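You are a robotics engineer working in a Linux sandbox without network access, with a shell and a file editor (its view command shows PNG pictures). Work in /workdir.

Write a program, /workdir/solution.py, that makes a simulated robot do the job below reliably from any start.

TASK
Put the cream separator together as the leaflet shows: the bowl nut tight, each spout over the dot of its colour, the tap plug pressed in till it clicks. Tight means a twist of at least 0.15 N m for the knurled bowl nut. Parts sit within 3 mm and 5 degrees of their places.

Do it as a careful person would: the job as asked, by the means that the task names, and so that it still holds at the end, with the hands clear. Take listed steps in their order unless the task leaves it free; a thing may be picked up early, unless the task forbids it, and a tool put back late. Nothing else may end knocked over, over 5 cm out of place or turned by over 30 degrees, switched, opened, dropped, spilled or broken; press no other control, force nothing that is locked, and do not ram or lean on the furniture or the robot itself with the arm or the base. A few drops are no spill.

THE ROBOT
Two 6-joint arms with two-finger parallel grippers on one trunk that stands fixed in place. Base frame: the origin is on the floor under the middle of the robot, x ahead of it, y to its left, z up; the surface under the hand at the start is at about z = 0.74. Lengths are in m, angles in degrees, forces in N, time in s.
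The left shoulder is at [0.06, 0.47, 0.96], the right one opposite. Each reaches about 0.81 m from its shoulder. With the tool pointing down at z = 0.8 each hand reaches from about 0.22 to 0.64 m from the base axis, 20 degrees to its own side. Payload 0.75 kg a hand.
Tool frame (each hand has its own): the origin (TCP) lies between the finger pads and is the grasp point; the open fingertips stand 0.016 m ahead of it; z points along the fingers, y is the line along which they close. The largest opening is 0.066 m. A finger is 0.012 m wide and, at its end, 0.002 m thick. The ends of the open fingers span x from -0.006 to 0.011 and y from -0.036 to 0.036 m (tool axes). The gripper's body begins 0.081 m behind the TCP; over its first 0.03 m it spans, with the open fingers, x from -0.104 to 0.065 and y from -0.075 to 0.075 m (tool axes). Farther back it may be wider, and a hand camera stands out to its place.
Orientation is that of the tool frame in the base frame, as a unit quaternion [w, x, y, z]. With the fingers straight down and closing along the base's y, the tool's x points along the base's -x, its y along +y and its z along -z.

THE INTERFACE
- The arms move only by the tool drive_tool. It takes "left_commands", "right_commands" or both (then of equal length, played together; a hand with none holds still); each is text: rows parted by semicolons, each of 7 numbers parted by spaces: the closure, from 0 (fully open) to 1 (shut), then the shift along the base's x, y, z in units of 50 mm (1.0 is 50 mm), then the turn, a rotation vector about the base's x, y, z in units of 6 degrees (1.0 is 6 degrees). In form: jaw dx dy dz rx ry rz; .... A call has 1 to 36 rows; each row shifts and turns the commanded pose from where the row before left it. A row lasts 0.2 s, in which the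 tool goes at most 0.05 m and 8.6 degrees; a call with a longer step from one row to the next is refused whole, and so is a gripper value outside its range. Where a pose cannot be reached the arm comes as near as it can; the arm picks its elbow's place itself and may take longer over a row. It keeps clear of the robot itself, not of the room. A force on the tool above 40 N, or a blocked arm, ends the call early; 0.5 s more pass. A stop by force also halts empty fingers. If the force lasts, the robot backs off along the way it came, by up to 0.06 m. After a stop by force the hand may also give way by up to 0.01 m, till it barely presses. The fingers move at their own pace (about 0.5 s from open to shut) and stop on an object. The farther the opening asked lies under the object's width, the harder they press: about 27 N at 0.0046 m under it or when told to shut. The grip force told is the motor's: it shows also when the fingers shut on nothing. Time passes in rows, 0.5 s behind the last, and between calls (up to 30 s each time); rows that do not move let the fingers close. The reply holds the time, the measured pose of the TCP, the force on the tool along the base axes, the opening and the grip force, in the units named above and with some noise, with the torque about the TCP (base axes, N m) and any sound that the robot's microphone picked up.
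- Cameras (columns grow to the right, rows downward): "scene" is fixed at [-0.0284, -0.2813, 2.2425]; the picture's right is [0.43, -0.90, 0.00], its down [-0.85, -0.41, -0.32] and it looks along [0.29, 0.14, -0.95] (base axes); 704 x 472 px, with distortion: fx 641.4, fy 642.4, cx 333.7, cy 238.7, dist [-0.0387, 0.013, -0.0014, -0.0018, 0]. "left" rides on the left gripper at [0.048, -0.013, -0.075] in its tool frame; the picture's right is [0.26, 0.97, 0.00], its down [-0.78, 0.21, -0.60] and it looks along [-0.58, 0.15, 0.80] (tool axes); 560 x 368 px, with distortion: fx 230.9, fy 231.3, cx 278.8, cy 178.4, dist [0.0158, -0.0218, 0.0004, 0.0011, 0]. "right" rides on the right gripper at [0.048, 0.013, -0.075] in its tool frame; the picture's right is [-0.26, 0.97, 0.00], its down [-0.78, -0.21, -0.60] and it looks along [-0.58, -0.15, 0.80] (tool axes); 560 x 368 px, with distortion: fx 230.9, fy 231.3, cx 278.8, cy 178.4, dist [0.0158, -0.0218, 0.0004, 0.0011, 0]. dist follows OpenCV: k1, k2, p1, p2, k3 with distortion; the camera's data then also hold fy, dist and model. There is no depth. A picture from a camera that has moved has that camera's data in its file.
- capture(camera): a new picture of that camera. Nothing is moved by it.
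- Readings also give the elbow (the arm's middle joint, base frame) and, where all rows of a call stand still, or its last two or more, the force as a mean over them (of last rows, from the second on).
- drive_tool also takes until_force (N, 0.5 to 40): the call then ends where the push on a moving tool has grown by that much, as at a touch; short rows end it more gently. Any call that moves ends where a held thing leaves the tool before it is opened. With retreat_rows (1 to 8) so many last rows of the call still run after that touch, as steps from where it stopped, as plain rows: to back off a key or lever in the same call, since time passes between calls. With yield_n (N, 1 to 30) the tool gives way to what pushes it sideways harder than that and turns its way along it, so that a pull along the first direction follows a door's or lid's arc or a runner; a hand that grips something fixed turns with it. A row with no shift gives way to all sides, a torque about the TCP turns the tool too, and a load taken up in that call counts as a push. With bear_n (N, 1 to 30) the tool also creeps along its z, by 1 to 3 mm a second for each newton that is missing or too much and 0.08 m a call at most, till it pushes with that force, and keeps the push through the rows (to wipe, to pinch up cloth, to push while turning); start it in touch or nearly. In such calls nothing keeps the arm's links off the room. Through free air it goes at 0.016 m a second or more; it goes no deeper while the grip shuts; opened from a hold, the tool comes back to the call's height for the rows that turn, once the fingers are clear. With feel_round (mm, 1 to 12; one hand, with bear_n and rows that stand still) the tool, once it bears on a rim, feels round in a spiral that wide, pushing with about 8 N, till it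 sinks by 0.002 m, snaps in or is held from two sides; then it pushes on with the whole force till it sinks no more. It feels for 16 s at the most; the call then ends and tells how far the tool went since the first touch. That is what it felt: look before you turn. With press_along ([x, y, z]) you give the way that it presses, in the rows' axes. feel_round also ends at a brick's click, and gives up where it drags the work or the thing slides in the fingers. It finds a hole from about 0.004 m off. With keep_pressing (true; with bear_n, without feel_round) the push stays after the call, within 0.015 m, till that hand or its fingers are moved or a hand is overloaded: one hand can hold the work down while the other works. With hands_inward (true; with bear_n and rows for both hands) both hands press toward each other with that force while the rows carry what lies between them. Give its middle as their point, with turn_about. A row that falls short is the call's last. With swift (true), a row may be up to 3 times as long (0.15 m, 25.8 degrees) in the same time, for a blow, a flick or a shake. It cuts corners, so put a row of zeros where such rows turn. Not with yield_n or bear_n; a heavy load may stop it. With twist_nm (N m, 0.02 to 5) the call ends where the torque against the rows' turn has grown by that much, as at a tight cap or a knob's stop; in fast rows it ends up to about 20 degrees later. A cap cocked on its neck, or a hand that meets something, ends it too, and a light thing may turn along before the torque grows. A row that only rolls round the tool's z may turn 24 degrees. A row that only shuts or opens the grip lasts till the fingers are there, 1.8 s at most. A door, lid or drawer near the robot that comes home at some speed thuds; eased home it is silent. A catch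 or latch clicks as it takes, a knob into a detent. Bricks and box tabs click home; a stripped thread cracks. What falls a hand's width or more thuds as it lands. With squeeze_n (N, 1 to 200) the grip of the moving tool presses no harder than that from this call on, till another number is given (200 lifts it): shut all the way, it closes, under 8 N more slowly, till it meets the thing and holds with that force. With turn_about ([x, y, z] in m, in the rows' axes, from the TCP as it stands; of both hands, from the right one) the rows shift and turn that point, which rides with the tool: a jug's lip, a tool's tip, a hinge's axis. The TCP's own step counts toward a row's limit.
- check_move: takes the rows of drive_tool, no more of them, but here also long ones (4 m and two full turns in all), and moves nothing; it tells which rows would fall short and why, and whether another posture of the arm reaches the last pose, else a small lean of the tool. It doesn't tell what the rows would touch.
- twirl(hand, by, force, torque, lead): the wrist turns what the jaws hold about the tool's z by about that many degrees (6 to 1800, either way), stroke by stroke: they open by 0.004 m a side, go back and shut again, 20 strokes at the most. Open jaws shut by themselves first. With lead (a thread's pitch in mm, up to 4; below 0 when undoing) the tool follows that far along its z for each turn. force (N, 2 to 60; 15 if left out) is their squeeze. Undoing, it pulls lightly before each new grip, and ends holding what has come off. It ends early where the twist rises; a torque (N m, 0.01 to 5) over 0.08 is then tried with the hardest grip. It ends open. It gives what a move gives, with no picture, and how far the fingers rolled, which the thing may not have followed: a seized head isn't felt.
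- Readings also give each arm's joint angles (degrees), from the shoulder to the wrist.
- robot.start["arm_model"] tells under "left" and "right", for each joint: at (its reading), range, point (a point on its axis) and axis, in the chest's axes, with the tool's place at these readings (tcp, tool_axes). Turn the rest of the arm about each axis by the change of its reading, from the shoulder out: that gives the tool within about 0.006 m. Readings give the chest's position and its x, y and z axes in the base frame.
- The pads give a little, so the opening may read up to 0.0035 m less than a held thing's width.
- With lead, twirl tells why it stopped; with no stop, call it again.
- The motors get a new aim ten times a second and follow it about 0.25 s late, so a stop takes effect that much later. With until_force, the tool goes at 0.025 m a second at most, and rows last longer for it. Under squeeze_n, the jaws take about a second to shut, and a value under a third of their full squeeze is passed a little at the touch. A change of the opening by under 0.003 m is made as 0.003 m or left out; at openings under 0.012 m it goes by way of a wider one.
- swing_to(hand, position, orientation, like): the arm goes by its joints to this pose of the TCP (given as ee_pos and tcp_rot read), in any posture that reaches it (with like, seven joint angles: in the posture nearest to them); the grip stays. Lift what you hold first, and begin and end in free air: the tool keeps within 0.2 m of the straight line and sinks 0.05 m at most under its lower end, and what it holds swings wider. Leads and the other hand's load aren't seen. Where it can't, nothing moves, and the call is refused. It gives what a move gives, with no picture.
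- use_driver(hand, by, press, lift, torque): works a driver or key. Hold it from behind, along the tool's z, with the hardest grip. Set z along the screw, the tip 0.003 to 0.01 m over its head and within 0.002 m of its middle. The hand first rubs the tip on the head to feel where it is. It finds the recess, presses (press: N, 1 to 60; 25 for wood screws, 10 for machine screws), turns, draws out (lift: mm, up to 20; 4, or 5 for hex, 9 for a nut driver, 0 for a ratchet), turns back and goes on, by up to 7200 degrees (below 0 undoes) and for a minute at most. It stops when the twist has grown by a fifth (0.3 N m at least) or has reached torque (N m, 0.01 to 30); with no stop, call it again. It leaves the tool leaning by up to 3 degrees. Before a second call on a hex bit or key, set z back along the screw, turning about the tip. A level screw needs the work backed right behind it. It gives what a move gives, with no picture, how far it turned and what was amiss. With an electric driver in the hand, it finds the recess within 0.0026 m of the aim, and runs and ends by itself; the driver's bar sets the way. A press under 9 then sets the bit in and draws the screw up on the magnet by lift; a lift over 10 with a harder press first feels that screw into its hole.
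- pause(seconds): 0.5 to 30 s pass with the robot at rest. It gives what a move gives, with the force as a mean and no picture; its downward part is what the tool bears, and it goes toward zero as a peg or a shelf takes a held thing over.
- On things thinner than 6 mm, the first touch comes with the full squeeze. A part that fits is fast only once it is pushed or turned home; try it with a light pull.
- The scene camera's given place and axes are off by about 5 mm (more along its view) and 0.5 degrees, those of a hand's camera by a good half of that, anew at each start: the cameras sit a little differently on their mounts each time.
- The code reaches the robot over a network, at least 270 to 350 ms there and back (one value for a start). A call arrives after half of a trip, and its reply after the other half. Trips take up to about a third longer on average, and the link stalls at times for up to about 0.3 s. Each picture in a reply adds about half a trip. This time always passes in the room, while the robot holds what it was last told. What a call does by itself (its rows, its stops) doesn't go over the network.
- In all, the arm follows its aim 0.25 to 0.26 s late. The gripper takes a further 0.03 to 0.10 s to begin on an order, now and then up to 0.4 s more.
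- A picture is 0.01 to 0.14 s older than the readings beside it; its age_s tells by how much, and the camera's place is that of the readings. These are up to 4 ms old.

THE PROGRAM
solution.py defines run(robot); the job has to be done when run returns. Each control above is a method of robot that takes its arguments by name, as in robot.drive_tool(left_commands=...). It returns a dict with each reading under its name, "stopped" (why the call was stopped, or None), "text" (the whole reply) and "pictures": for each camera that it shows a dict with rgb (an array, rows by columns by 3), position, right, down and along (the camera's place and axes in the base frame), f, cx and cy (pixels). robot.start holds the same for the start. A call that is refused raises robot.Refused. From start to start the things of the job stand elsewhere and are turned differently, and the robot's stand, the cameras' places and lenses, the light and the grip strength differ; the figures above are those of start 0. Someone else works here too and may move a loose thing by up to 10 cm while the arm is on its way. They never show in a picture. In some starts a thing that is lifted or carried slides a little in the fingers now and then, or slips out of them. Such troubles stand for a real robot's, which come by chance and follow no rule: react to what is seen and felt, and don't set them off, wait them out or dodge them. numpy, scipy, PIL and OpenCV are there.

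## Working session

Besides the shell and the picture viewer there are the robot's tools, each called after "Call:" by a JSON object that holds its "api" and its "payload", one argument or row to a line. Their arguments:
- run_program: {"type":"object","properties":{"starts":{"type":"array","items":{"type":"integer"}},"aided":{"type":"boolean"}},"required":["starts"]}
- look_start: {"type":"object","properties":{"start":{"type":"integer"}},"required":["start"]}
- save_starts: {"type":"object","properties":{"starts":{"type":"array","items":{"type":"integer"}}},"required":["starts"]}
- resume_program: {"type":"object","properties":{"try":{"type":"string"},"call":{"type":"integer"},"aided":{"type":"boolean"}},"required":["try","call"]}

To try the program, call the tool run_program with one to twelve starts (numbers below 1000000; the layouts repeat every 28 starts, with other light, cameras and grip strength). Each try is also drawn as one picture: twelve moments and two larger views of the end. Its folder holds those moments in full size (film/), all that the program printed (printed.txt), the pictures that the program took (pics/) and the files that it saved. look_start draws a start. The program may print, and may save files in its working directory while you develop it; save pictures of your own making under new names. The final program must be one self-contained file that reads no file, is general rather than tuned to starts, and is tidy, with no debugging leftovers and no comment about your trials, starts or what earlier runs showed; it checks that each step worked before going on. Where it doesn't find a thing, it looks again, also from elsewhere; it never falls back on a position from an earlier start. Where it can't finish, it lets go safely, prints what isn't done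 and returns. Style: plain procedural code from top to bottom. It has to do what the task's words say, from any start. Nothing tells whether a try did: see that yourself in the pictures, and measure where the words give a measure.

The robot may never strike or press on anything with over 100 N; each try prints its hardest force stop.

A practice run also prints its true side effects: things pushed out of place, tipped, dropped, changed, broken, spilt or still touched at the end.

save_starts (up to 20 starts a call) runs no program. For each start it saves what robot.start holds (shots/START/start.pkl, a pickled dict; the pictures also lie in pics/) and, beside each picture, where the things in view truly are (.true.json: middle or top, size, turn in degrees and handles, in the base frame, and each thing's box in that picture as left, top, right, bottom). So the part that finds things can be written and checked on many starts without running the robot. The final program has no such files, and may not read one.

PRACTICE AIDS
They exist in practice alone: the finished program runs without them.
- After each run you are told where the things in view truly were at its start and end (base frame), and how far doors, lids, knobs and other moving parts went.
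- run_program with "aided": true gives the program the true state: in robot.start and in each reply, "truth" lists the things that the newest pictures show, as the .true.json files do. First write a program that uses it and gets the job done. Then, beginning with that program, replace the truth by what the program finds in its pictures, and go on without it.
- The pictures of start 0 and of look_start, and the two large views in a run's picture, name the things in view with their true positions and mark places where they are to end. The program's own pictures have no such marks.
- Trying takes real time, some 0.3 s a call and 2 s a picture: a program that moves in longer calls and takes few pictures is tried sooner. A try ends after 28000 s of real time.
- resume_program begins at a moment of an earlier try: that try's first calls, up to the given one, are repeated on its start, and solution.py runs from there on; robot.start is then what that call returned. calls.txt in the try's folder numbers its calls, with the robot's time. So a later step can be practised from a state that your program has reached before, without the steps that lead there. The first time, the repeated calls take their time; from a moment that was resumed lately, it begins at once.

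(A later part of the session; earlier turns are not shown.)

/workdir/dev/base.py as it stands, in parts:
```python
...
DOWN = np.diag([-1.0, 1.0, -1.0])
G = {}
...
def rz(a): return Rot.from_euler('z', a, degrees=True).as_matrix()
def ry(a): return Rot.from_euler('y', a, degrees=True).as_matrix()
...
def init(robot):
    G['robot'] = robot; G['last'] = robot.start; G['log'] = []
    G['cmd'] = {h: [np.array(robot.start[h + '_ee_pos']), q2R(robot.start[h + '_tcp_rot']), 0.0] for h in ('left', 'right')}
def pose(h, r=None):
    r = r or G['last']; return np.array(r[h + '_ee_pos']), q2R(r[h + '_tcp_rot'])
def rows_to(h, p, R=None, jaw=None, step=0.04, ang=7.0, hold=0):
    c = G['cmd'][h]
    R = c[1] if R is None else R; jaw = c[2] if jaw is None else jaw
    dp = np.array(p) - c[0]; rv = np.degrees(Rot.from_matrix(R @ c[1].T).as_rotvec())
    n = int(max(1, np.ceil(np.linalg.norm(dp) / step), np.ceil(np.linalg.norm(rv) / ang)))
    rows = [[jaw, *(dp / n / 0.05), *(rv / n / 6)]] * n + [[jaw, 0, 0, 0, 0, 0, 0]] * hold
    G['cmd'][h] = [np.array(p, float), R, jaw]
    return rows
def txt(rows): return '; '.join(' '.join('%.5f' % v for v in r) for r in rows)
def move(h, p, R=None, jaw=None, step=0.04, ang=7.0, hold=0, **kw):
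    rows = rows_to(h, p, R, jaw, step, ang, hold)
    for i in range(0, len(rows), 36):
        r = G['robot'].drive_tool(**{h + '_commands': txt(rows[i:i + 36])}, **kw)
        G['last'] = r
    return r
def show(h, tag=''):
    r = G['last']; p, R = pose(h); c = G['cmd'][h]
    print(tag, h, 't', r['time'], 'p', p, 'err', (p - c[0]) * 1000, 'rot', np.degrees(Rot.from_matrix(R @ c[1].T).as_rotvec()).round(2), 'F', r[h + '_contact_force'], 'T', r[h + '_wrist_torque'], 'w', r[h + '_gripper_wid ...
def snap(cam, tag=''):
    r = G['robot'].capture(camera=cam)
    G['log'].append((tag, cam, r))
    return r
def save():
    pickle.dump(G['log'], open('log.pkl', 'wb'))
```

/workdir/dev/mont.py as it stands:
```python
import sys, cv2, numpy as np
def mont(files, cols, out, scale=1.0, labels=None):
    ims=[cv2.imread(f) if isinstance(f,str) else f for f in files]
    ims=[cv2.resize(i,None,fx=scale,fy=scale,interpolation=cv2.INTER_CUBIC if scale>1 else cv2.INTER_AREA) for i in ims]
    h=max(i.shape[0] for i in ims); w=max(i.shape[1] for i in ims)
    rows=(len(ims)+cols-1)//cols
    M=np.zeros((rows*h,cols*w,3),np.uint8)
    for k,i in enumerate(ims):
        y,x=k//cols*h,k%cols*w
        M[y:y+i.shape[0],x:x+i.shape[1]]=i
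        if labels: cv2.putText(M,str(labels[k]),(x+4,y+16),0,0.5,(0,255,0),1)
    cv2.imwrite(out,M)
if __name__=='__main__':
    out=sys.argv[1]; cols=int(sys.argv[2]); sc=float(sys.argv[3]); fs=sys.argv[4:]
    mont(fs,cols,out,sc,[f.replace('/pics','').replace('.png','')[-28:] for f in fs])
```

View /workdir/tmp/m.png

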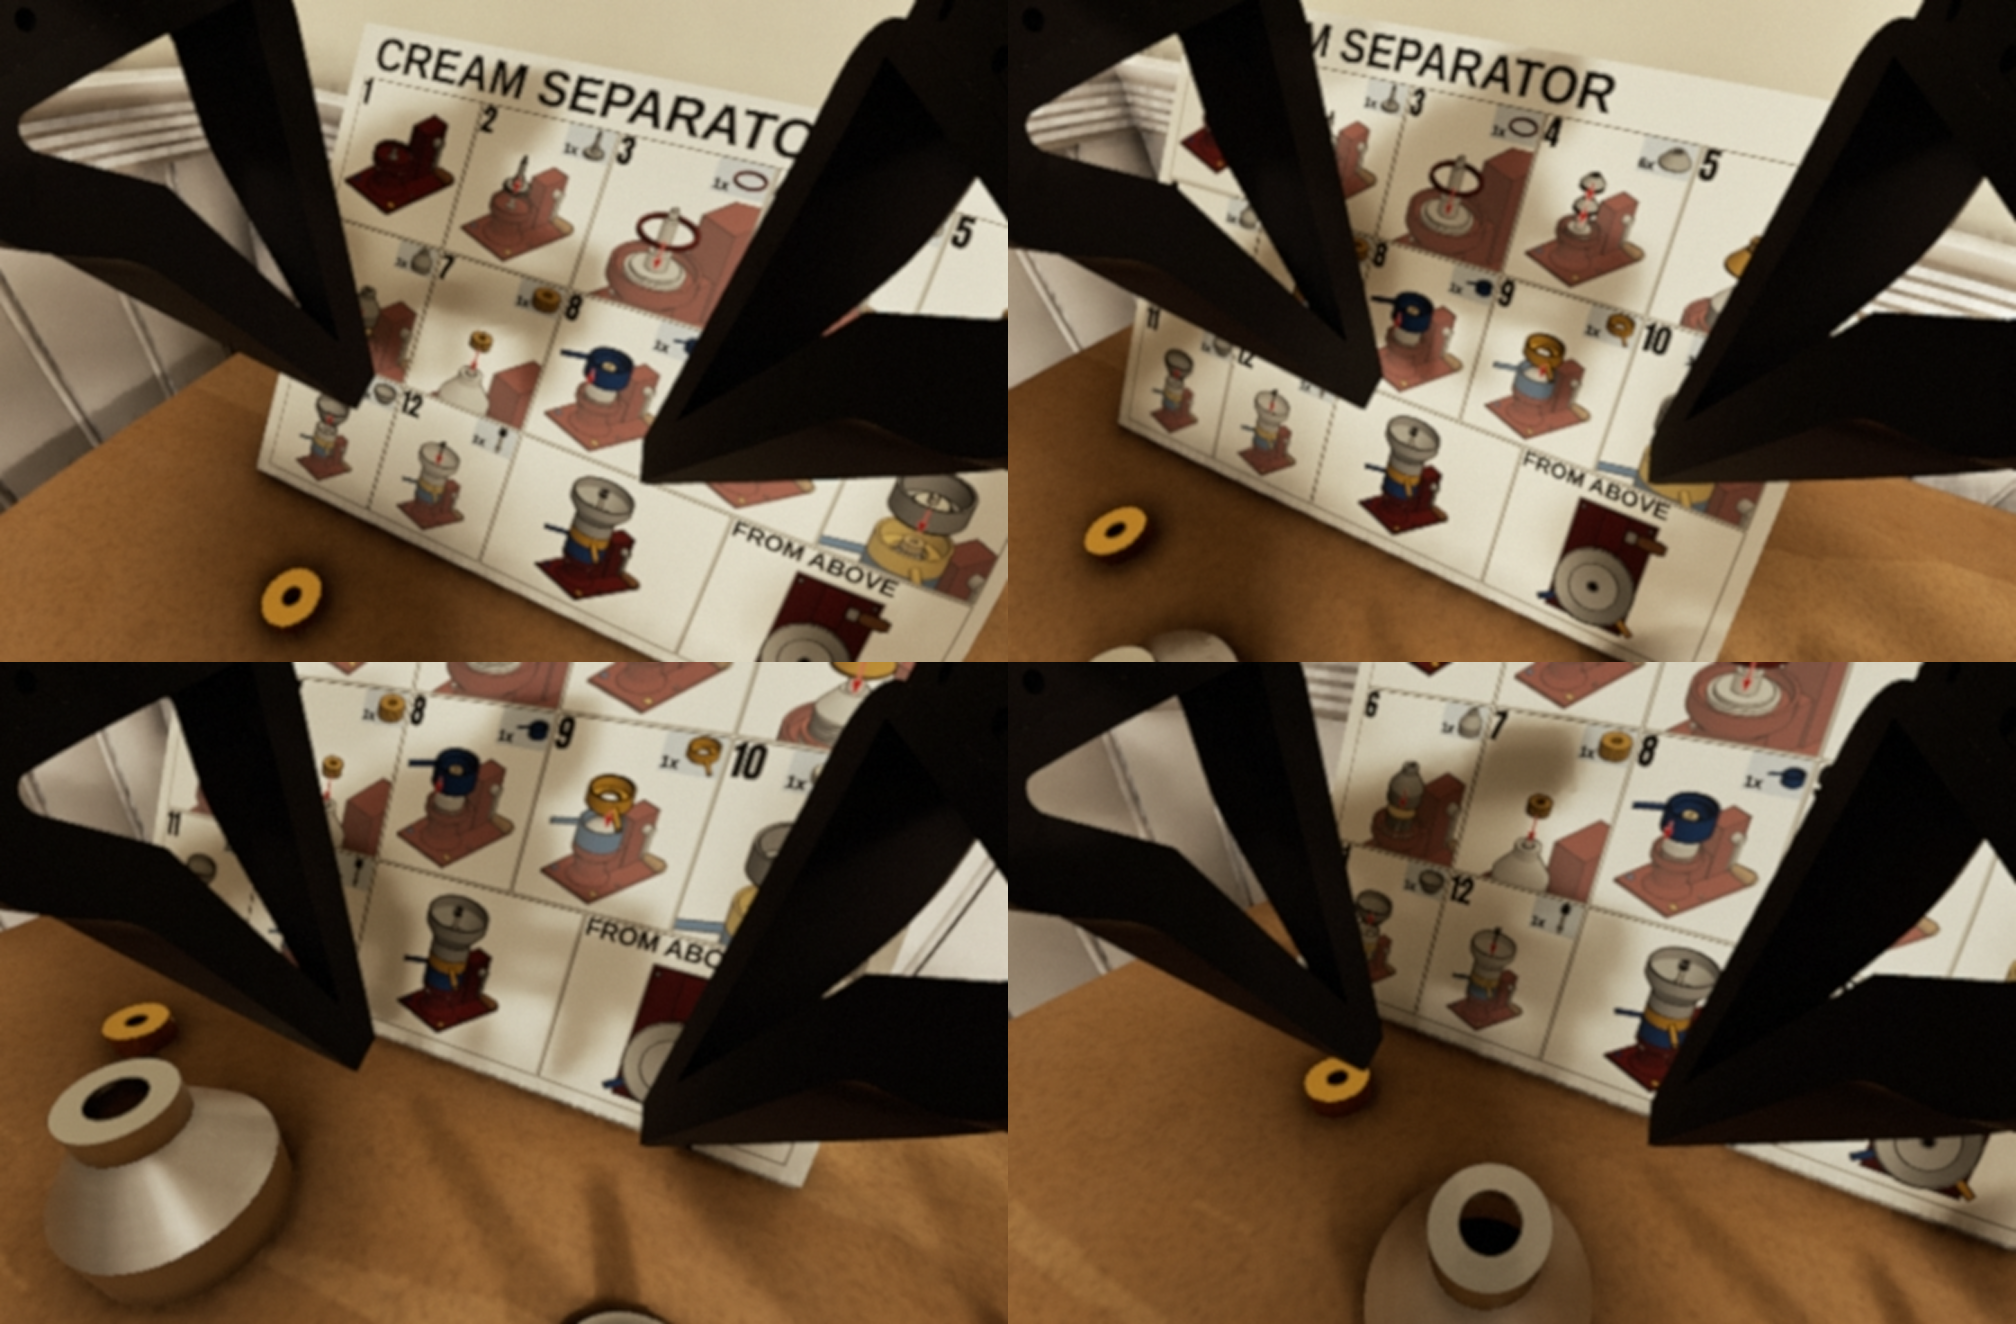

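View /workdir/tmp/m2.png

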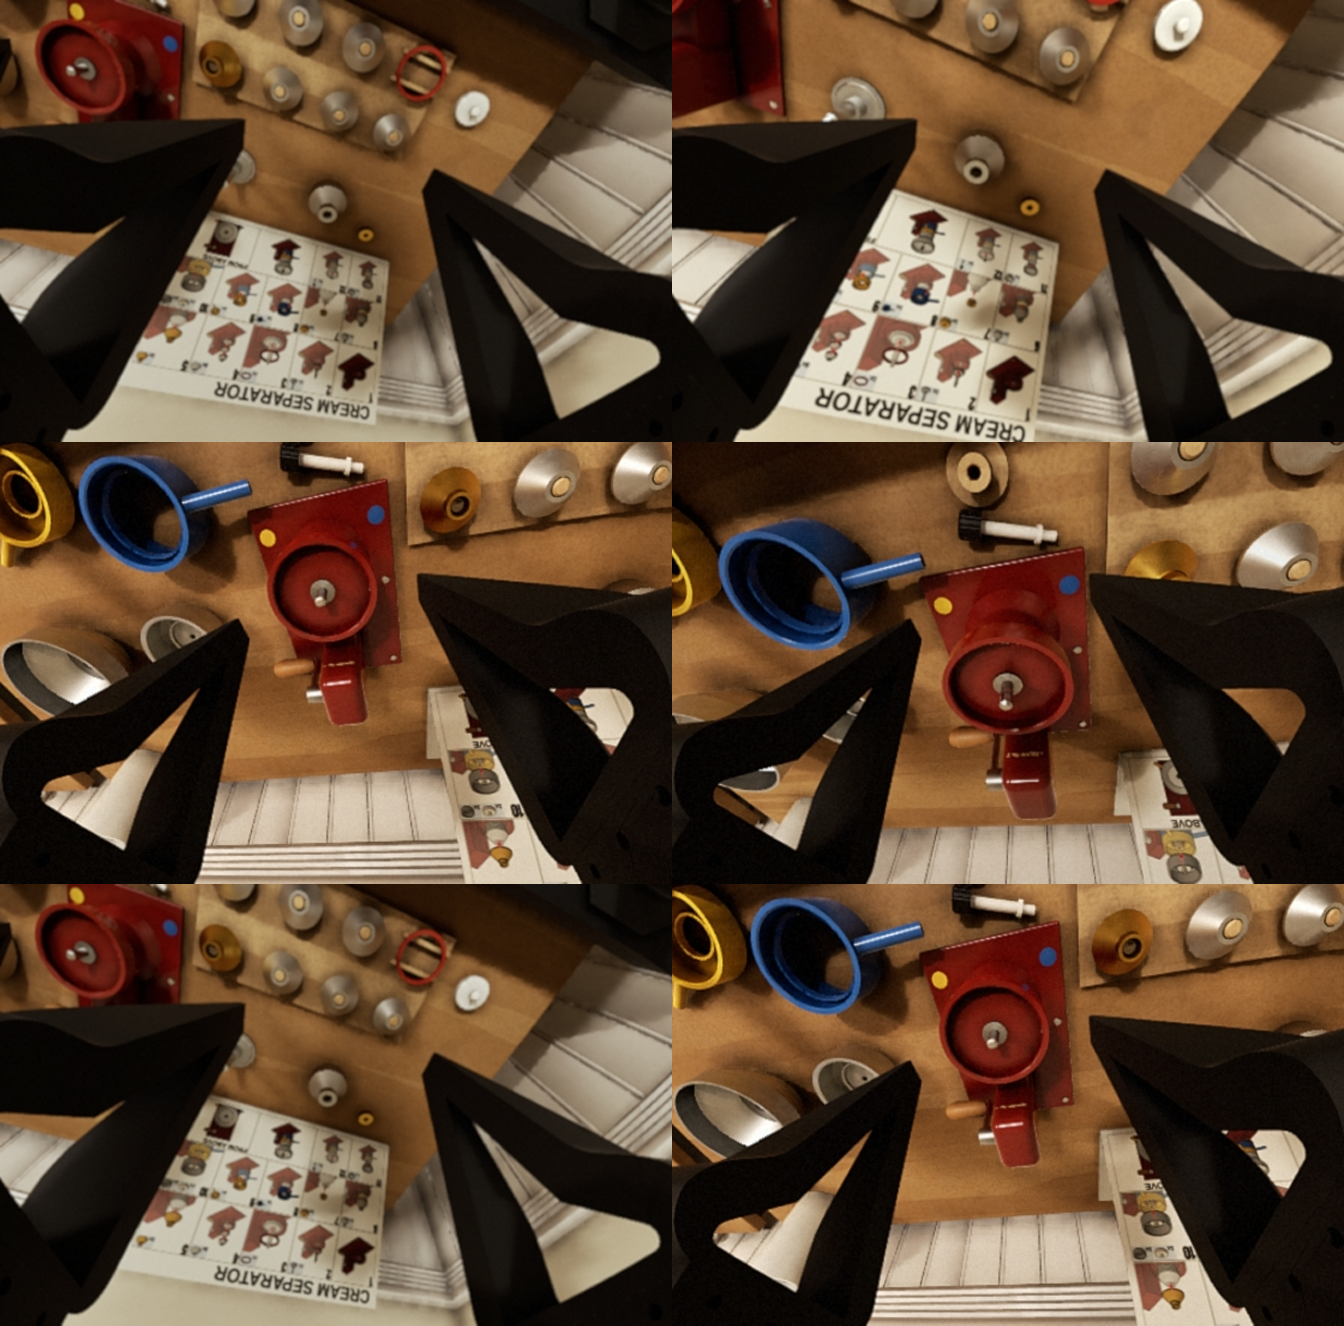

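```bash
cd /workdir; cat > dev/vis.py <<'E'
import numpy as np, cv2, json, pickle
from scipy.spatial.transform import Rotation as Rot
from scipy.optimize import least_squares
np.set_printoptions(precision=4, suppress=True, linewidth=200)
class Cam:
    def __init__(s,p):
        s.p=np.array(p['position'],float); R=np.array([p['right'],p['down'],p['along']],float).T
        u,_,vt=np.linalg.svd(R); s.R=u@vt
        s.K=np.array([[p['f'],0,p['cx']],[0,p['fy'],p['cy']],[0,0,1]]); s.d=np.array(p['dist'],float); s.rgb=p.get('rgb')
        s.p0=s.p.copy(); s.R0=s.R.copy()
    def moved(s,x):
        import copy
        c=copy.copy(s); c.p=s.p+x[:3]; c.R=Rot.from_rotvec(x[3:6]).as_matrix()@s.R; return c
    def proj(s,P):
        P=np.asarray(P,float); Q=(P-s.p)@s.R; x=Q[...,0]/Q[...,2]; y=Q[...,1]/Q[...,2]
        k1,k2,p1,p2,k3=s.d; r2=x*x+y*y; g=1+k1*r2+k2*r2*r2
        xd=x*g+2*p1*x*y+p2*(r2+2*x*x); yd=y*g+p1*(r2+2*y*y)+2*p2*x*y
        return np.stack([s.K[0,0]*xd+s.K[0,2],s.K[1,1]*yd+s.K[1,2]],-1)
    def ray(s,uv):
        uv=np.asarray(uv,float); n=cv2.undistortPoints(uv.reshape(-1,1,2),s.K,s.d).reshape(uv.shape)
        return np.concatenate([n,np.ones(uv.shape[:-1]+(1,))],-1)@s.R.T
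    def hit(s,uv,z):
        r=s.ray(uv); return s.p+r*((z-s.p[2])/r[...,2:3])
def circ(c,r,z,n=48):
    a=np.arange(n)*2*np.pi/n
    return np.stack([c[0]+r*np.cos(a),c[1]+r*np.sin(a),np.full(n,z)],-1)
PROF={'cone disc':[(0.03,0),(0.012,0.024)],'brass top disc':[(0.03,0),(0.012,0.034)],'sealing ring':[(0.035,0),(0.035,0.005)],
 'bowl hood':[(0.035,0),(0.035,0.03),(0.015,0.066)],'float chamber':[(0.045,0),(0.052,0.01),(0.052,0.046)],'milk float':[(0.025,0),(0.025,0.01),(0.005,0.026)],
 'milk tank':[(0.045,0),(0.08,0.05),(0.08,0.08)],'knurled bowl nut':[(0.0145,0),(0.0145,0.013)],'bowl base':[(0.035,0),(0.035,0.008),(0.005,0.087)]}
def box_pose(c,things):
    H,W=c.rgb.shape[:2]
    T=[t for t in things if 'box' in t and t['name'] in PROF and t['tilt']==0 and t['box'][0]>-20 and t['box'][1]>-20 and t['box'][2]<W+20 and t['box'][3]<H+20]
    def res(x):
        cc=c.moved(x); o=[]
        for t in T:
            P=np.concatenate([circ(t['centre'],r,t['foot_top_z'][0]+z) for r,z in PROF[t['name']]]); uv=cc.proj(P)
            o+=list(np.r_[uv.min(0),uv.max(0)]-t['box'])
        return np.r_[o,x[:3]/0.02,x[3:]/0.1]
    s=least_squares(res,np.zeros(6),loss='soft_l1')
    return c.moved(s.x),s.x,np.median(np.abs(s.fun)),len(T)
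E
cat > dev/lay2.py <<'E'
import sys; sys.path.insert(0,'dev')
from vis import *
out={}
for s in range(30):
    d=pickle.load(open(f'shots/{s}/start.pkl','rb'))
    line=f'{s:2d}'
    for h in ['left','right']:
        c=Cam(d['pictures'][h]); th=json.load(open(f'shots/{s}/pics/000_{h}.true.json'))['things']
        cc,x,e,n=box_pose(c,th)
        tcp=np.array(d[h+'_ee_pos']); dt=x[:3]+(Rot.from_rotvec(x[3:]).as_matrix()-np.eye(3))@(tcp-c.p)
        line+=f' {h[0]} dtcp{(dt*1000).round(0)} rot{np.degrees(x[3:]).round(1)} e{e:.1f} n{n}'
    hsv=cv2.cvtColor(cc.rgb,cv2.COLOR_RGB2HSV)
    red=(((hsv[...,0]<7)|(hsv[...,0]>170))&(hsv[...,1]>140)&(hsv[...,2]>25)).astype(np.uint8)
    dots=[]
    for m in [(hsv[...,0]>95)&(hsv[...,0]<135)&(hsv[...,1]>70)&(hsv[...,2]>30),(hsv[...,0]>14)&(hsv[...,0]<32)&(hsv[...,1]>150)&(hsv[...,2]>60)]:
        n,lab,st,ce=cv2.connectedComponentsWithStats(m.astype(np.uint8)); best=None
        for i in range(1,n):
            if 40<st[i,4]<500:
                k=(lab==i).astype(np.uint8); ring=cv2.dilate(k,np.ones((9,9)))-cv2.dilate(k,np.ones((5,5)))
                f=red[ring>0].mean()
                if f>0.6 and (best is None or f*st[i,4]>best[0]): best=(f*st[i,4],ce[i])
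        dots.append(cc.hit(best[1],0.748)[:2] if best else None)
    print(line,*[None if q is None else q.round(3) for q in dots], '' if any(q is None for q in dots) else np.linalg.norm(dots[0]-dots[1]).round(3))
E
python3 dev/lay2.py
```

```text
 0 l dtcp[ 1.  9. -2.] rot[-1.4  1.9  4.7] e0.3 n11 r dtcp[-27.  -1. -10.] rot[-2.3 -6.5  3.5] e1.2 n6 [ 0.362 -0.036] [ 0.363 -0.158] 0.122
 1 l dtcp[-9. -3. -3.] rot[-0.2 -0.7  3.8] e0.3 n8 r dtcp[-7. -3. -7.] rot[ 1.6  1.7 -1.1] e0.8 n6 [ 0.359 -0.037] [ 0.357 -0.16 ] 0.123
 2 l dtcp[ 1. -0. -8.] rot[1.1 2.  4.3] e0.3 n10 r dtcp[-7.  6. -7.] rot[ 2.7 -0.8 -3.7] e0.5 n5 [0.409 0.013] [ 0.408 -0.11 ] 0.123
 3 l dtcp[10.  0.  1.] rot[1.6 3.2 3.5] e0.4 n5 r dtcp[-3.  2. -4.] rot[ 1.5  0.2 -2.9] e0.7 n8 None [ 0.36  -0.163] 
 4 l dtcp[-5. -3.  0.] rot[ 0.3 -2.1 -3.8] e0.4 n12 r dtcp[ -4.   7. -13.] rot[-1.6 -4.4 -0.5] e0.8 n5 [ 0.36  -0.037] [ 0.36  -0.159] 0.122
 5 l dtcp[-2.  4.  0.] rot[0.2 2.1 0.7] e0.3 n8 r dtcp[-5. -3. -2.] rot[-2.2 -3.5 -1.1] e0.6 n6 [ 0.41  -0.087] [ 0.409 -0.21 ] 0.122
 6 l dtcp[-5.  4.  0.] rot[ 1.  -1.7 -0.4] e0.4 n10 r dtcp[-10.   1.  -4.] rot[2.7 0.5 0.3] e0.5 n7 [0.36  0.012] [ 0.36  -0.111] 0.123
 7 l dtcp[10. 14.  3.] rot[-2.7  1.9 -4.7] e0.7 n6 r dtcp[18. 17.  8.] rot[-0.9 -1.5  2.3] e1.9 n5 None [ 0.322 -0.118] 
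 8 l dtcp[-11.  -9.   6.] rot[-4.2 -0.4  2.8] e0.5 n12 r dtcp[ -5.   0. -13.] rot[ 0.  -0.8 -3.3] e0.6 n6 [ 0.408 -0.087] [ 0.407 -0.21 ] 0.123
 9 l dtcp[-7. 13.  3.] rot[ 1.  -3.6 -2. ] e0.5 n11 r dtcp[-5.  4. -0.] rot[-0.   0.2 -1.5] e0.3 n7 [0.36  0.012] [ 0.36  -0.112] 0.124
10 l dtcp[-2. -3. -1.] rot[-2.6 -2.5  2.6] e0.5 n7 r dtcp[-2. -4. -2.] rot[-0.5  0.6  4.5] e0.4 n7 [ 0.36  -0.039] [ 0.359 -0.163] 0.124
11 l dtcp[ 8. 11.  2.] rot[ 4.2  1.4 -2.2] e0.6 n4 r dtcp[-13.  -2.   1.] rot[ 3.2  3.5 -3.1] e0.6 n4 [ 0.358 -0.036] [ 0.357 -0.159] 0.123
12 l dtcp[ 0. -2.  5.] rot[-0.7 -0.4  3.1] e0.3 n10 r dtcp[ 3. -7.  0.] rot[-0.4  1.8  0.2] e0.5 n6 [ 0.361 -0.039] [ 0.361 -0.164] 0.125
13 l dtcp[-1. -2.  3.] rot[-3.4 -0.1  3.5] e0.5 n11 r dtcp[ 3.  0. -3.] rot[-1.1 -0.4  5.4] e0.4 n4 [0.36  0.011] [ 0.36  -0.112] 0.124
14 l dtcp[-2. -2. -1.] rot[ 0.8 -2.3 -0.4] e0.3 n11 r dtcp[-9.  7.  5.] rot[ 0.9 -0.5  3.2] e0.5 n7 [0.36  0.061] [ 0.361 -0.063] 0.124
15 l dtcp[-1.  2. -0.] rot[ 2.2 -2.4  2.2] e0.4 n9 r dtcp[ 8. -3.  2.] rot[-1.5  0.6 -3.3] e0.8 n5 [ 0.312 -0.038] [ 0.311 -0.163] 0.126
16 l dtcp[ 0.  6. -2.] rot[ 0.3  0.6 -2.1] e0.2 n12 r dtcp[-11.  10.  -6.] rot[-1.7 -5.6  2.8] e1.0 n7 [0.41  0.012] [ 0.411 -0.112] 0.124
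17 l dtcp[-1.  4.  0.] rot[ 0.1 -0.4  0. ] e0.5 n9 r dtcp[-37.  -7. -18.] rot[ 0.3 -6.2 -3.2] e1.1 n5 [ 0.405 -0.089] [ 0.4   -0.211] 0.122
18 l dtcp[-1.  4. -3.] rot[-1.   1.2  0.7] e0.4 n13 r dtcp[-30.  23.  -8.] rot[-1.3 -1.9 -4.7] e0.9 n4 [0.359 0.167] [0.354 0.049] 0.118
19 l dtcp[-3.  2.  1.] rot[-0.6  0.1  3.4] e0.4 n12 r dtcp[-3.  5. -2.] rot[ 1.6 -0.6  0.1] e0.4 n7 [0.36  0.011] [ 0.36  -0.114] 0.125
20 l dtcp[ 9. -2. -3.] rot[0.1 0.5 2.1] e0.4 n10 r dtcp[  3.  16. -11.] rot[-1.8  1.2 -5.3] e0.8 n4 [0.409 0.065] [ 0.408 -0.057] 0.122
21 l dtcp[-12.  -2.   6.] rot[-6.   0.8  0.6] e0.3 n13 r dtcp[-4. 13. -1.] rot[ 1.2 -3.5 -0. ] e0.6 n9 [0.36  0.012] [ 0.361 -0.112] 0.124
22 l dtcp[-4.  8.  2.] rot[-1.4  2.8  2.8] e0.4 n12 r dtcp[-10.   9.   5.] rot[ 1.3 -2.   2.3] e0.6 n6 [ 0.361 -0.039] [ 0.362 -0.163] 0.125
23 l dtcp[ 1. 10.  1.] rot[ 0.7 -1.8  1.4] e0.5 n12 r dtcp[ -5.  -3. -11.] rot[ 1.2  0.7 -0.4] e0.5 n8 [ 0.458 -0.037] [ 0.457 -0.16 ] 0.123
24 l dtcp[-0.  1.  2.] rot[-0.1  0.1  1.8] e0.3 n10 r dtcp[-2.  6. -5.] rot[ 0.5 -3.  -1.2] e0.4 n9 [ 0.31  -0.089] None 
25 l dtcp[-2. -6. -1.] rot[-3.8 -0.4 -0. ] e0.3 n12 r dtcp[ 1. -2. -1.] rot[-2.8 -1.6  3.2] e0.7 n6 [ 0.312 -0.039] [ 0.311 -0.163] 0.124
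26 l dtcp[ 1. -7. -2.] rot[ 0.5 -0.9 -2.1] e0.3 n10 r dtcp[-11.   4.  -5.] rot[ 0.1 -0.4 -1.1] e0.6 n6 [0.408 0.014] [ 0.407 -0.108] 0.122
27 l dtcp[ 5. -4.  2.] rot[-2.3  1.7 -1.4] e0.4 n6 r dtcp[ 2. -3. -1.] rot[0.9 1.4 2.4] e0.8 n6 [ 0.361 -0.089] [ 0.361 -0.214] 0.125
28 l dtcp[-5.  3.  4.] rot[-1.8  1.6  4.8] e0.4 n9 r dtcp[-4. -1. -3.] rot[-2.1 -0.4  3.4] e0.7 n9 [ 0.361 -0.039] [ 0.361 -0.163] 0.124
29 l dtcp[ 1.  2. -0.] rot[-0.6  0.5  3.8] e0.4 n12 r dtcp[-12.   5.  -3.] rot[ 1.5  2.1 -0.3] e0.4 n6 [ 0.359 -0.036] [ 0.358 -0.159] 0.123
```

```bash
cd /workdir; cat > dev/kin.py <<'E'
UPPER, FORE, HAND, BEND = 0.3059, 0.300, 0.1997, 11.2
SIDE = {'left': 1.0, 'right': -1.0}
def shoulder(h): return np.array([0.06, 0.47 * SIDE[h], 0.96])
def ik(h, p, R):
    """joint readings (6) for a pose or None"""
    w = np.asarray(p) - HAND * R[:, 2] - shoulder(h)
    az = np.degrees(np.arctan2(w[1], w[0])); r = np.hypot(w[0], w[1]); d = np.hypot(r, w[2])
    c = (d * d - UPPER ** 2 - FORE ** 2) / (2 * UPPER * FORE)
    if abs(c) > 1: return None
    e = np.arccos(c)
    s = np.arctan2(r, w[2]) - np.arctan2(FORE * np.sin(e), UPPER + FORE * np.cos(e))
    M = (rz(az) @ ry(np.degrees(s + e))).T @ R
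    a = np.degrees(np.arctan2(M[1, 2], M[0, 2])); b = np.degrees(np.arccos(np.clip(M[2, 2], -1, 1))); g = np.degrees(np.arctan2(M[2, 1], -M[2, 0]))
    return np.array([az, np.degrees(s) - BEND, np.degrees(e) + BEND, a, b, g])
def fk(h, q):
    A = rz(q[0]); B = A @ ry(q[1] + BEND); C = A @ ry(q[1] + q[2]); R = C @ rz(q[3]) @ ry(q[4]) @ rz(q[5])
    return shoulder(h) + UPPER * B[:, 2] + FORE * C[:, 2] + HAND * R[:, 2], R
def tool(az, tilt, roll=0):
    """fingers pointing down, leaning by tilt toward the azimuth az; roll 0: camera on the underside"""
    return rz(az) @ ry(180 - tilt) @ rz(roll)
E
python3 - <<'E'
exec(open('dev/base.py').read()); exec(open('dev/kin.py').read())
d=pickle.load(open('shots/0/start.pkl','rb'))
for h in ['left','right']:
    print(ik(h,*pose(h,d)), d['arm_model'][h]['at'])
print(ik('left',[0.5451,0.1359,0.8575],Rot.from_rotvec(np.radians([1.28,1.92,0])).as_matrix()@ry(-20)@DOWN), [38.7, 44.8, 0.0, 61.3, -13.9, 61.0, 43.8])
print(tool(0,0), tool(0,20), ry(-20)@DOWN)
E
```

```text
[-49.7173   6.28    69.4562   0.0359 104.8357 -49.5937] [49.74, 6.21, 0.0, 69.53, -0.04, 104.86, 49.65]
[54.6526 29.8674 57.2188 -0.0239 93.7398 54.6512] [54.66, 29.89, 0.0, 57.12, 0.04, 93.81, 54.57]
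[-38.6448  44.8182  61.3792  13.9166  60.9734 -43.8268] [38.7, 44.8, 0.0, 61.3, -13.9, 61.0, 43.8]
[[-1.  0.  0.]
 [ 0.  1.  0.]
 [-0.  0. -1.]] [[-0.9397  0.      0.342 ]
 [ 0.      1.      0.    ]
 [-0.342   0.     -0.9397]] [[-0.9397  0.      0.342 ]
 [ 0.      1.      0.    ]
 [-0.342   0.     -0.9397]]
```

```bash
cd /workdir; cat > dev/e2.py <<'E'
def feasible(q):
    return q is not None and -100 < q[1] < 66 and 25 < q[2] < 160 and abs(q[3]) < 170 and q[4] < 120 and q[4] > 8 and abs(q[5]) < 172
def view(h, name, c, tilt, d, daz=0, roll=0, zmin=0.83):
    c = np.array(c); s = shoulder(h)
    az = np.degrees(np.arctan2(c[1] - s[1], c[0] - s[0])) + daz
    R = tool(az, tilt, roll); p = c - d * R[:, 2]
    q = ik(h, p, R)
    if not feasible(q) or p[2] < zmin:
        print('skip', name, tilt, d, q, p); return
    cur = G['cmd'][h][0]
    if np.linalg.norm(cur - p) > 0.12:
        up = max(cur[2], p[2], 0.93)
        rows = rows_to(h, [cur[0], cur[1], up]) + rows_to(h, [p[0], p[1], up], R)
        for i in range(0, len(rows), 36): G['robot'].drive_tool(**{h + '_commands': txt(rows[i:i + 36])})
    move(h, p, R, hold=2); show(h, name)
    r = snap(h, (name, tilt, d, daz, roll, {k: v for k, v in G['last'].items() if k not in ('pictures', 'truth', 'text')}))
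def run(robot):
    init(robot)
    T = {t['name']: t['centre'] for t in robot.start['truth']['things']} if isinstance(robot.start['truth'], dict) else {t['name']: t['centre'] for t in robot.start['truth']}
    move('right', [0.35, -0.35, 1.05], tool(20, 0))
    move('left', [0.35, 0.25, 1.05], tool(-30, 0))
    for name, c in [('disc', [0.363, 0.125, 0.772]), ('brass', T['brass top disc']), ('base', T['bowl base']), ('hood', T['bowl hood']), ('nut', T['knurled bowl nut']), ('ring', T['sealing ring']), ('float', T['milk float'])]:
        for tilt, d in [(0, 0.16), (-15, 0.09), (10, 0.09), (40, 0.11)]:
            view('left', name, c, tilt, d)
    view('left', 'stand', [0.42, -0.1, 0.83], 50, 0.12)
    view('left', 'stand', [0.42, -0.1, 0.83], 30, 0.15)
    move('left', [0.35, 0.25, 1.0], tool(-30, 0))
    for name, c in [('stand', [0.42, -0.1, 0.83]), ('tap', [0.30, -0.08, 0.75]), ('skim', [0.311, -0.27, 0.78]), ('cream', [0.26, -0.415, 0.77]), ('chamber', T['float chamber']), ('tank', [0.479, -0.492, 0.80])]:
        for tilt, d in [(0, 0.18), (-20, 0.12), (10, 0.10), (40, 0.14)]:
            view('right', name, c, tilt, d)
    # the grippers seen by each other
    move('right', [0.35, -0.15, 1.0], tool(45, 0))
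    move('right', [0.35, -0.08, 0.98], tool(90, 53))
    for az in (0, -45, -90):
        move('left', [0.35, 0.18, 0.92], tool(az, 0), hold=2); snap('right', ('grip', az, G['last']))
    move('left', [0.35, 0.18, 0.92], tool(-90, 0), jaw=1, hold=4); snap('right', ('grip', az, G['last'])); snap('left', ('closed',))
    snap('scene')
    save()
E
cat dev/base.py dev/kin.py dev/e2.py > solution.py
```

```text
(no output)
```

Call:
{"api": "run_program", "payload": {
  "starts": [0],
  "aided": true
}}

```text
start 0: the program ran to its end; ended at 147 s after 101 calls; force stops 0; side effects: none; picture: runs/005_start0/film.png
truly, at the start (base frame, m): bowl base middle [0.517, 0.075, 0.783], turned -105.0 degrees; sealing ring middle [0.278, 0.307, 0.76], turned -91.0 degrees; cone disc middle [0.276, 0.217, 0.772], turned -91.0 degrees; cone disc middle [0.273, 0.127, 0.772], turned -91.0 degrees; cone disc middle [0.271, 0.037, 0.772], turned -91.0 degrees; cone disc middle [0.368, 0.305, 0.772], turned -91.0 degrees; cone disc middle [0.366, 0.215, 0.772], turned -91.0 degrees; cone disc middle [0.363, 0.125, 0.772], turned -91.0 degrees; brass top disc middle [0.361, 0.035, 0.777], turned -91.0 degrees; bowl hood middle [0.523, 0.25, 0.773], turned -43.0 degrees; skim milk spout middle [0.311, -0.238, 0.769], turned 91.0 degrees; cream spout middle [0.275, -0.442, 0.761], turned -58.0 degrees; float chamber middle [0.469, -0.316, 0.763], turned -115.0 degrees; milk float middle [0.295, 0.411, 0.753], turned 21.0 degrees; milk tank middle [0.479, -0.492, 0.78], turned -174.0 degrees; knurled bowl nut middle [0.579, 0.353, 0.746], turned 136.0 degrees
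truly, at the end (base frame, m): bowl base middle [0.58, 0.122, 0.783], turned -106.0 degrees; sealing ring middle [0.278, 0.307, 0.76], turned -91.0 degrees; cone disc middle [0.276, 0.217, 0.772], turned -91.0 degrees; cone disc middle [0.273, 0.127, 0.772], turned -91.0 degrees; cone disc middle [0.271, 0.037, 0.772], turned -91.0 degrees; cone disc middle [0.368, 0.305, 0.772], turned -91.0 degrees; cone disc middle [0.366, 0.215, 0.772], turned -91.0 degrees; cone disc middle [0.363, 0.125, 0.772], turned -91.0 degrees; brass top disc middle [0.361, 0.035, 0.777], turned -91.0 degrees; bowl hood middle [0.523, 0.25, 0.773], turned -43.0 degrees; skim milk spout middle [0.311, -0.238, 0.769], turned 91.0 degrees; cream spout middle [0.275, -0.442, 0.761], turned -58.0 degrees; float chamber middle [0.469, -0.316, 0.763], turned -115.0 degrees; milk float middle [0.295, 0.411, 0.753], turned 21.0 degrees; milk tank middle [0.479, -0.492, 0.78], turned -174.0 degrees; knurled bowl nut middle [0.579, 0.353, 0.746], turned 136.0 degrees
-0.25, 0.01] w 0.066 0.0 J [38.0, 19.4, 0.0, 96.9, 1.2, 83.3, -0.8] None
skim right t 97.9 p [ 0.2959 -0.2813  0.8804] err [-1.5193 -0.4787  1.9192] rot [0.14 1.65 0.46] F [9.9, 7.3, -1.8] T [-0.19, 0.29, 0.01] w 0.066 0.1 J [37.8, -4.4, 0.0, 132.7, 2.0, 43.1, -2.5] None
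skip skim 40 0.14 [ 38.5483 -34.292  166.4015  -0.       7.8905   0.    ] [ 0.2406 -0.3261  0.8872]
cream right t 102.1 p [ 0.2609 -0.4148  0.96  ] err [ 0.9  0.2 10. ] rot [1.23 0.28 0.03] F [8.7, 0.6, 0.8] T [0.14, -0.26, 0.02] w 0.066 0.0 J [14.1, -25.5, 0.0, 134.3, 1.4, 71.2, -1.8] None
cream right t 104.5 p [ 0.2963 -0.4035  0.8929] err [-3.2733  0.6173 10.1369] rot [ 1.31  0.03 -0.67] F [-11.0, -4.4, -1.7] T [0.15, -0.32, -0.07] w 0.066 0.1 J [14.7, 2.1, 0.0, 124.0, 1.3, 73.6, -0.9] None
cream right t 107.4 p [ 0.242  -0.4192  0.8763] err [-1.2567  0.4044  7.8192] rot [1.21 0.55 0.32] F [10.4, 4.2, -0.7] T [-0.14, 0.31, 0.04] w 0.066 0.0 J [14.0, -27.2, 0.0, 154.3, 2.3, 43.3, -3.2] None
skip cream 40 0.14 [-164.6237  -80.9108  177.7737    0.      123.1371 -180.    ] [ 0.1732 -0.4389  0.8772]
chamber right t 112.5 p [ 0.4658 -0.317   0.9496] err [-3.2 -1.   6.6] rot [ 1.24  0.23 -0.01] F [-12.7, -5.1, -2.6] T [0.03, -0.3, -0.05] w 0.066 0.2 J [20.1, 16.9, 0.0, 88.7, 1.3, 74.3, -0.9] None
chamber right t 114.9 p [ 0.505  -0.3013  0.8801] err [-2.4099  0.2376  4.3369] rot [ 1.4   0.39 -0.41] F [-17.9, -7.4, 0.0] T [0.03, -0.25, 0.03] w 0.066 0.0 J [20.2, 44.0, 0.0, 58.8, 1.3, 97.1, -0.3] None
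chamber right t 117.8 p [ 0.4478 -0.3211  0.8571] err [-4.949   1.019  -4.3808] rot [0.52 1.7  0.37] F [14.0, 5.2, -4.3] T [-0.06, 0.31, 0.03] w 0.066 0.1 J [20.4, 16.6, 0.0, 109.3, 1.7, 45.5, -1.6] None
skip chamber 40 0.14 [  20.6328   -3.8889  147.0788 -180.        3.1899  180.    ] [ 0.3848 -0.3477  0.8702]
tank right t 122.3 p [ 0.4747 -0.4889  0.9852] err [-4.3  3.1  5.2] rot [ 1.48 -0.27  0.37] F [-13.0, 0.6, -3.7] T [0.01, -0.29, 0.0] w 0.066 0.0 J [-3.3, 11.8, 0.0, 89.0, 1.5, 79.0, -1.0] None
tank right t 124.8 p [ 0.5157 -0.4928  0.9171] err [-4.286   1.352   4.3369] rot [ 1.15 -0.11 -0.34] F [-20.9, 1.9, -2.7] T [-0.09, -0.35, 0.04] w 0.066 0.0 J [-3.3, 37.5, 0.0, 63.5, 1.1, 99.0, -0.2] None
tank right t 127.6 p [ 0.4575 -0.4891  0.895 ] err [-4.1591  1.9895 -3.4808] rot [1.31 1.48 0.36] F [14.3, -2.1, -2.9] T [0.07, 0.35, -0.05] w 0.066 0.0 J [-3.4, 9.9, 0.0, 110.7, 1.6, 51.0, -1.5] None
skip tank 40 0.14 [ -3.0056 -14.5087 147.6565   0.       6.8522  -0.    ] [ 0.3891 -0.4873  0.9072]
```

```bash
cd /workdir; cut -c1-230 runs/005_start0/printed.txt | head -40; python3 - <<'E'
import pickle,cv2,sys
sys.path.insert(0,'dev')
from mont import mont
L=pickle.load(open('runs/005_start0/log.pkl','rb'))
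ims=[cv2.rotate(r['pictures'][c]['rgb'][...,::-1],cv2.ROTATE_180) for t,c,r in L]
lab=[f'{i} '+str(t[:3] if t and t[0]!='grip' else t[:2]) for i,(t,c,r) in enumerate(L)]
print(len(L))
mont(ims[:24],4,'tmp/m.png',0.9,lab[:24]); mont(ims[24:-1],4,'tmp/m2.png',0.9,lab[24:-1])
E
```

```text
disc left t 8.3 p [0.3628 0.1281 0.9387] err [-0.2  3.1  6.7] rot [-0.73  0.33 -0.07] F [1.9, -1.9, 5.6] T [0.24, 0.09, 0.04] w 0.066 0.0 J [48.1, 21.7, 0.0, 83.4, 0.8, 74.6, -0.9] None
disc left t 10.8 p [0.3766 0.1136 0.8614] err [-1.7713  6.102   2.4667] rot [-0.52  0.75  0.09] F [-8.6, 9.9, 0.7] T [-0.19, -0.07, 0.0] w 0.066 0.1 J [48.1, 41.4, 0.0, 66.3, 0.7, 87.5, -0.8] None
disc left t 13.5 p [0.3481 0.1426 0.8503] err [ -4.587    5.8575 -10.3327] rot [0.76 1.73 0.08] F [9.6, -11.1, -3.2] T [0.24, 0.19, -0.04] w 0.066 0.1 J [48.3, 20.6, 0.0, 104.3, 1.2, 46.9, -1.1] None
skip disc 40 0.11 [-48.7084   5.1284 139.399  180.       4.5274 180.    ] [0.3163 0.1781 0.8563]
brass left t 17.4 p [0.3611 0.0383 0.9326] err [ 0.1  3.3 -4.4] rot [-0.29  0.67  0.04] F [-11.1, 15.3, -3.1] T [-0.28, -0.09, 0.0] w 0.066 0.1 J [54.8, 37.1, 0.0, 58.9, 0.7, 84.2, -0.6] None
skip brass -15 0.09 None [0.3743 0.0158 0.8639]
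brass left t 19.6 p [0.3498 0.0545 0.8446] err [ -2.3073   6.6484 -21.0327] rot [ 1.48  1.72 -0.02] F [9.7, -15.5, -2.6] T [0.3, 0.12, -0.03] w 0.066 0.1 J [54.9, 32.9, 0.0, 84.3, 0.8, 55.1, -1.0] None
skip brass 40 0.11 [-55.3185  13.7938 124.2251  -0.       1.9811   0.    ] [0.3208 0.0931 0.8613]
skip base 0 0.16 None [0.517 0.075 0.943]
skip base -15 0.09 None [0.5346 0.0598 0.8699]
base left t 24.1 p [0.5028 0.0914 0.8756] err [-2.3762  6.1803  3.9673] rot [-0.82  0.26 -0.14] F [2.1, -1.5, 4.4] T [0.14, 0.24, 0.01] w 0.066 0.1 J [40.2, 44.6, 0.0, 56.9, 0.9, 68.3, -0.9] None
base left t 26.9 p [0.4584 0.1257 0.8499] err [ -5.106    4.4634 -17.3649] rot [ 0.78  2.14 -0.59] F [10.8, -9.9, -6.4] T [0.2, 0.22, -0.06] w 0.066 0.1 J [40.4, 24.9, 0.0, 106.9, 7.0, 10.4, -7.3] None
hood left t 31.7 p [0.5172 0.2502 0.9335] err [-5.8  0.2  0.5] rot [-0.76  0.29 -0.35] F [-14.7, 6.7, -2.3] T [-0.17, -0.15, 0.0] w 0.066 0.0 J [25.3, 32.5, 0.0, 66.6, 0.8, 80.9, -0.5] None
hood left t 34.1 p [0.5414 0.2409 0.8613] err [-2.6394  0.8971  1.3667] rot [-0.64  0.57  0.23] F [-24.8, 11.5, -1.4] T [-0.22, -0.25, -0.01] w 0.066 0.1 J [25.2, 58.0, 0.0, 34.9, 0.7, 102.4, -0.1] None
hood left t 36.8 p [0.5031 0.2593 0.8448] err [ -5.7842   2.5927 -16.8327] rot [ 0.32  2.28 -0.24] F [14.8, -7.5, -4.0] T [0.15, 0.24, 0.05] w 0.066 0.1 J [25.1, 30.1, 0.0, 89.2, 1.0, 52.9, -1.1] None
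skip hood 40 0.11 [ -25.4153   12.2044  127.9964 -180.        0.2008  180.    ] [0.4591 0.2803 0.8573]
nut left t 40.8 p [0.5776 0.3538 0.9108] err [-1.4  0.8  4.8] rot [-0.91  0.1  -0.15] F [3.8, -1.2, 4.6] T [0.02, 0.29, 0.01] w 0.066 0.1 J [12.3, 38.6, 0.0, 60.3, 0.9, 81.0, -0.8] None
skip nut -15 0.09 None [0.6017 0.3479 0.8329]
nut left t 43.1 p [0.5564 0.3601 0.8142] err [ -7.3543   3.6631 -20.4327] rot [-0.33  2.3  -0.38] F [16.0, -3.9, -4.9] T [0.15, 0.25, -0.03] w 0.066 0.1 J [12.1, 36.1, 0.0, 85.0, 1.3, 51.2, -1.6] None
skip nut 40 0.11 [ -12.704    19.0736  124.3568 -180.        3.4303  180.    ] [0.51   0.3685 0.8303]
ring left t 48.4 p [0.2767 0.3083 0.9231] err [-1.3  1.3  3.1] rot [-0.73  0.36  0.17] F [4.4, -2.6, 3.1] T [0.22, 0.21, -0.01] w 0.066 0.1 J [36.2, -10.1, 0.0, 128.6, 0.9, 61.4, -0.9] None
ring left t 50.9 p [0.2935 0.2973 0.8531] err [-3.1555  4.2488  6.1667] rot [-0.88  0.53  0.49] F [-8.8, 6.8, 0.6] T [-0.21, -0.16, 0.05] w 0.066 0.1 J [35.9, 11.0, 0.0, 120.1, 0.9, 63.9, -1.1] None
ring left t 53.5 p [0.2621 0.3209 0.8498] err [-3.3836  4.5414  1.1673] rot [-0.09  1.31 -0.27] F [8.6, -7.9, -3.8] T [0.24, 0.2, -0.03] w 0.066 0.0 J [35.6, -8.5, 0.0, 145.3, 1.8, 34.3, -2.7] None
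skip ring 40 0.11 [ -36.7857  -26.34    175.671  -180.        9.331   180.    ] [0.2214 0.3493 0.8443]
float left t 56.1 p [0.2892 0.4133 0.9087] err [-5.8  2.3 -4.3] rot [-0.41  1.32 -0.16] F [-0.2, -1.0, -8.4] T [-0.14, -0.26, 0.01] w 0.066 0.1 J [13.3, -14.1, 0.0, 135.6, 0.8, 59.7, -1.3] None
float left t 58.6 p [0.3146 0.4099 0.8434] err [-2.9926  4.5722  3.4667] rot [-0.95 -0.3   0.2 ] F [-10.5, 2.0, 1.7] T [-0.04, -0.3, -0.04] w 0.066 0.0 J [12.9, 7.8, 0.0, 127.2, 0.7, 59.5, -1.5] None
float left t 61.3 p [0.2764 0.417  0.8418] err [-3.4421  2.1944  0.1673] rot [-0.26  1.01 -0.01] F [10.9, -3.0, -3.8] T [0.11, 0.3, -0.04] w 0.066 0.1 J [13.2, -12.2, 0.0, 151.3, 1.3, 31.8, -1.9] None
skip float 40 0.11 [ -14.0936  -34.8209  181.2728  180.        6.4519 -180.    ] [0.2264 0.4282 0.8373]
skip stand 50 0.12 [-57.7244  25.3613  99.2045   0.       5.4342   0.    ] [ 0.3709 -0.0223  0.9071]
stand left t 67.2 p [ 0.3795 -0.031   0.9573] err [-0.4505  5.5883 -2.6038] rot [-0.12  0.85  0.14] F [-6.5, 10.0, -0.7] T [0.11, 0.09, 0.01] w 0.066 0.1 J [57.2, 29.9, 0.0, 71.5, 1.2, 48.9, -0.8] None
stand right t 74.4 p [ 0.4208 -0.0995  0.9971] err [  0.8   0.5 -12.9] rot [-0.77  2.41 -0.35] F [19.6, 19.2, 5.8] T [-0.19, 0.27, -0.02] w 0.066 0.1 J [45.3, 36.6, 0.0, 47.4, 1.2, 98.3, -0.1] None
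skip stand -20 0.12 None [ 0.4486 -0.0706  0.9428]
stand right t 76.9 p [ 0.4077 -0.1114  0.9184] err [ -0.1906   1.0458 -10.0808] rot [-0.73  2.35 -0.01] F [14.2, 12.8, 0.6] T [-0.24, 0.22, 0.03] w 0.066 0.0 J [45.4, 26.1, 0.0, 80.8, 1.3, 65.4, -0.8] None
stand right t 79.7 p [ 0.3568 -0.1631  0.9352] err [-0.4448  1.3984 -2.0462] rot [-0.39  1.65  0.99] F [8.5, 9.8, -1.4] T [-0.27, 0.22, 0.07] w 0.066 0.0 J [45.2, -0.9, 0.0, 125.3, 5.5, 17.1, -5.9] None
tap right t 82.8 p [ 0.3013 -0.0833  0.9364] err [ 1.3 -3.3  6.4] rot [ 0.52  0.95 -0.24] F [-7.6, -13.8, -3.3] T [0.24, -0.18, -0.02] w 0.066 0.0 J [57.5, 21.8, 0.0, 83.7, 1.1, 74.5, -1.0] None
tap right t 85.2 p [ 0.3231 -0.0504  0.8687] err [ 1.5898 -5.3541  5.9369] rot [ 0.77  1.23 -0.57] F [-12.7, -21.3, -0.6] T [0.3, -0.13, 0.03] w 0.066 0.1 J [57.4, 50.0, 0.0, 49.7, 1.2, 100.3, -0.8] None
tap right t 88.0 p [ 0.2874 -0.0982  0.8415] err [-3.4991 -3.4111 -6.9808] rot [-0.79  1.91  0.55] F [7.1, 13.1, -3.9] T [-0.3, 0.15, 0.03] w 0.066 0.1 J [57.9, 21.6, 0.0, 104.9, 2.0, 45.3, -2.3] None
skip tap 40 0.14 [  58.3925    2.0455  143.5554  180.        5.601  -180.    ] [ 0.2528 -0.1566  0.8572]
skim right t 92.6 p [ 0.3112 -0.266   0.9628] err [0.2 4.  2.8] rot [0.67 1.57 0.24] F [9.7, 7.5, -0.8] T [0.24, -0.18, -0.03] w 0.066 0.0 J [38.2, -3.0, 0.0, 112.5, 1.6, 71.4, -1.1] None
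skim right t 95.1 p [ 0.3394 -0.2467  0.9018] err [-3.6986 -2.2766  9.0369] rot [ 1.26  0.54 -0.4 ] F [-10.8, -8.2, -1.5] T [0.22, -0.25, 0.01] w 0.066 0.0 J [38.0, 19.4, 0.0, 96.9, 1.2, 83.3, -0.8] None
43
```

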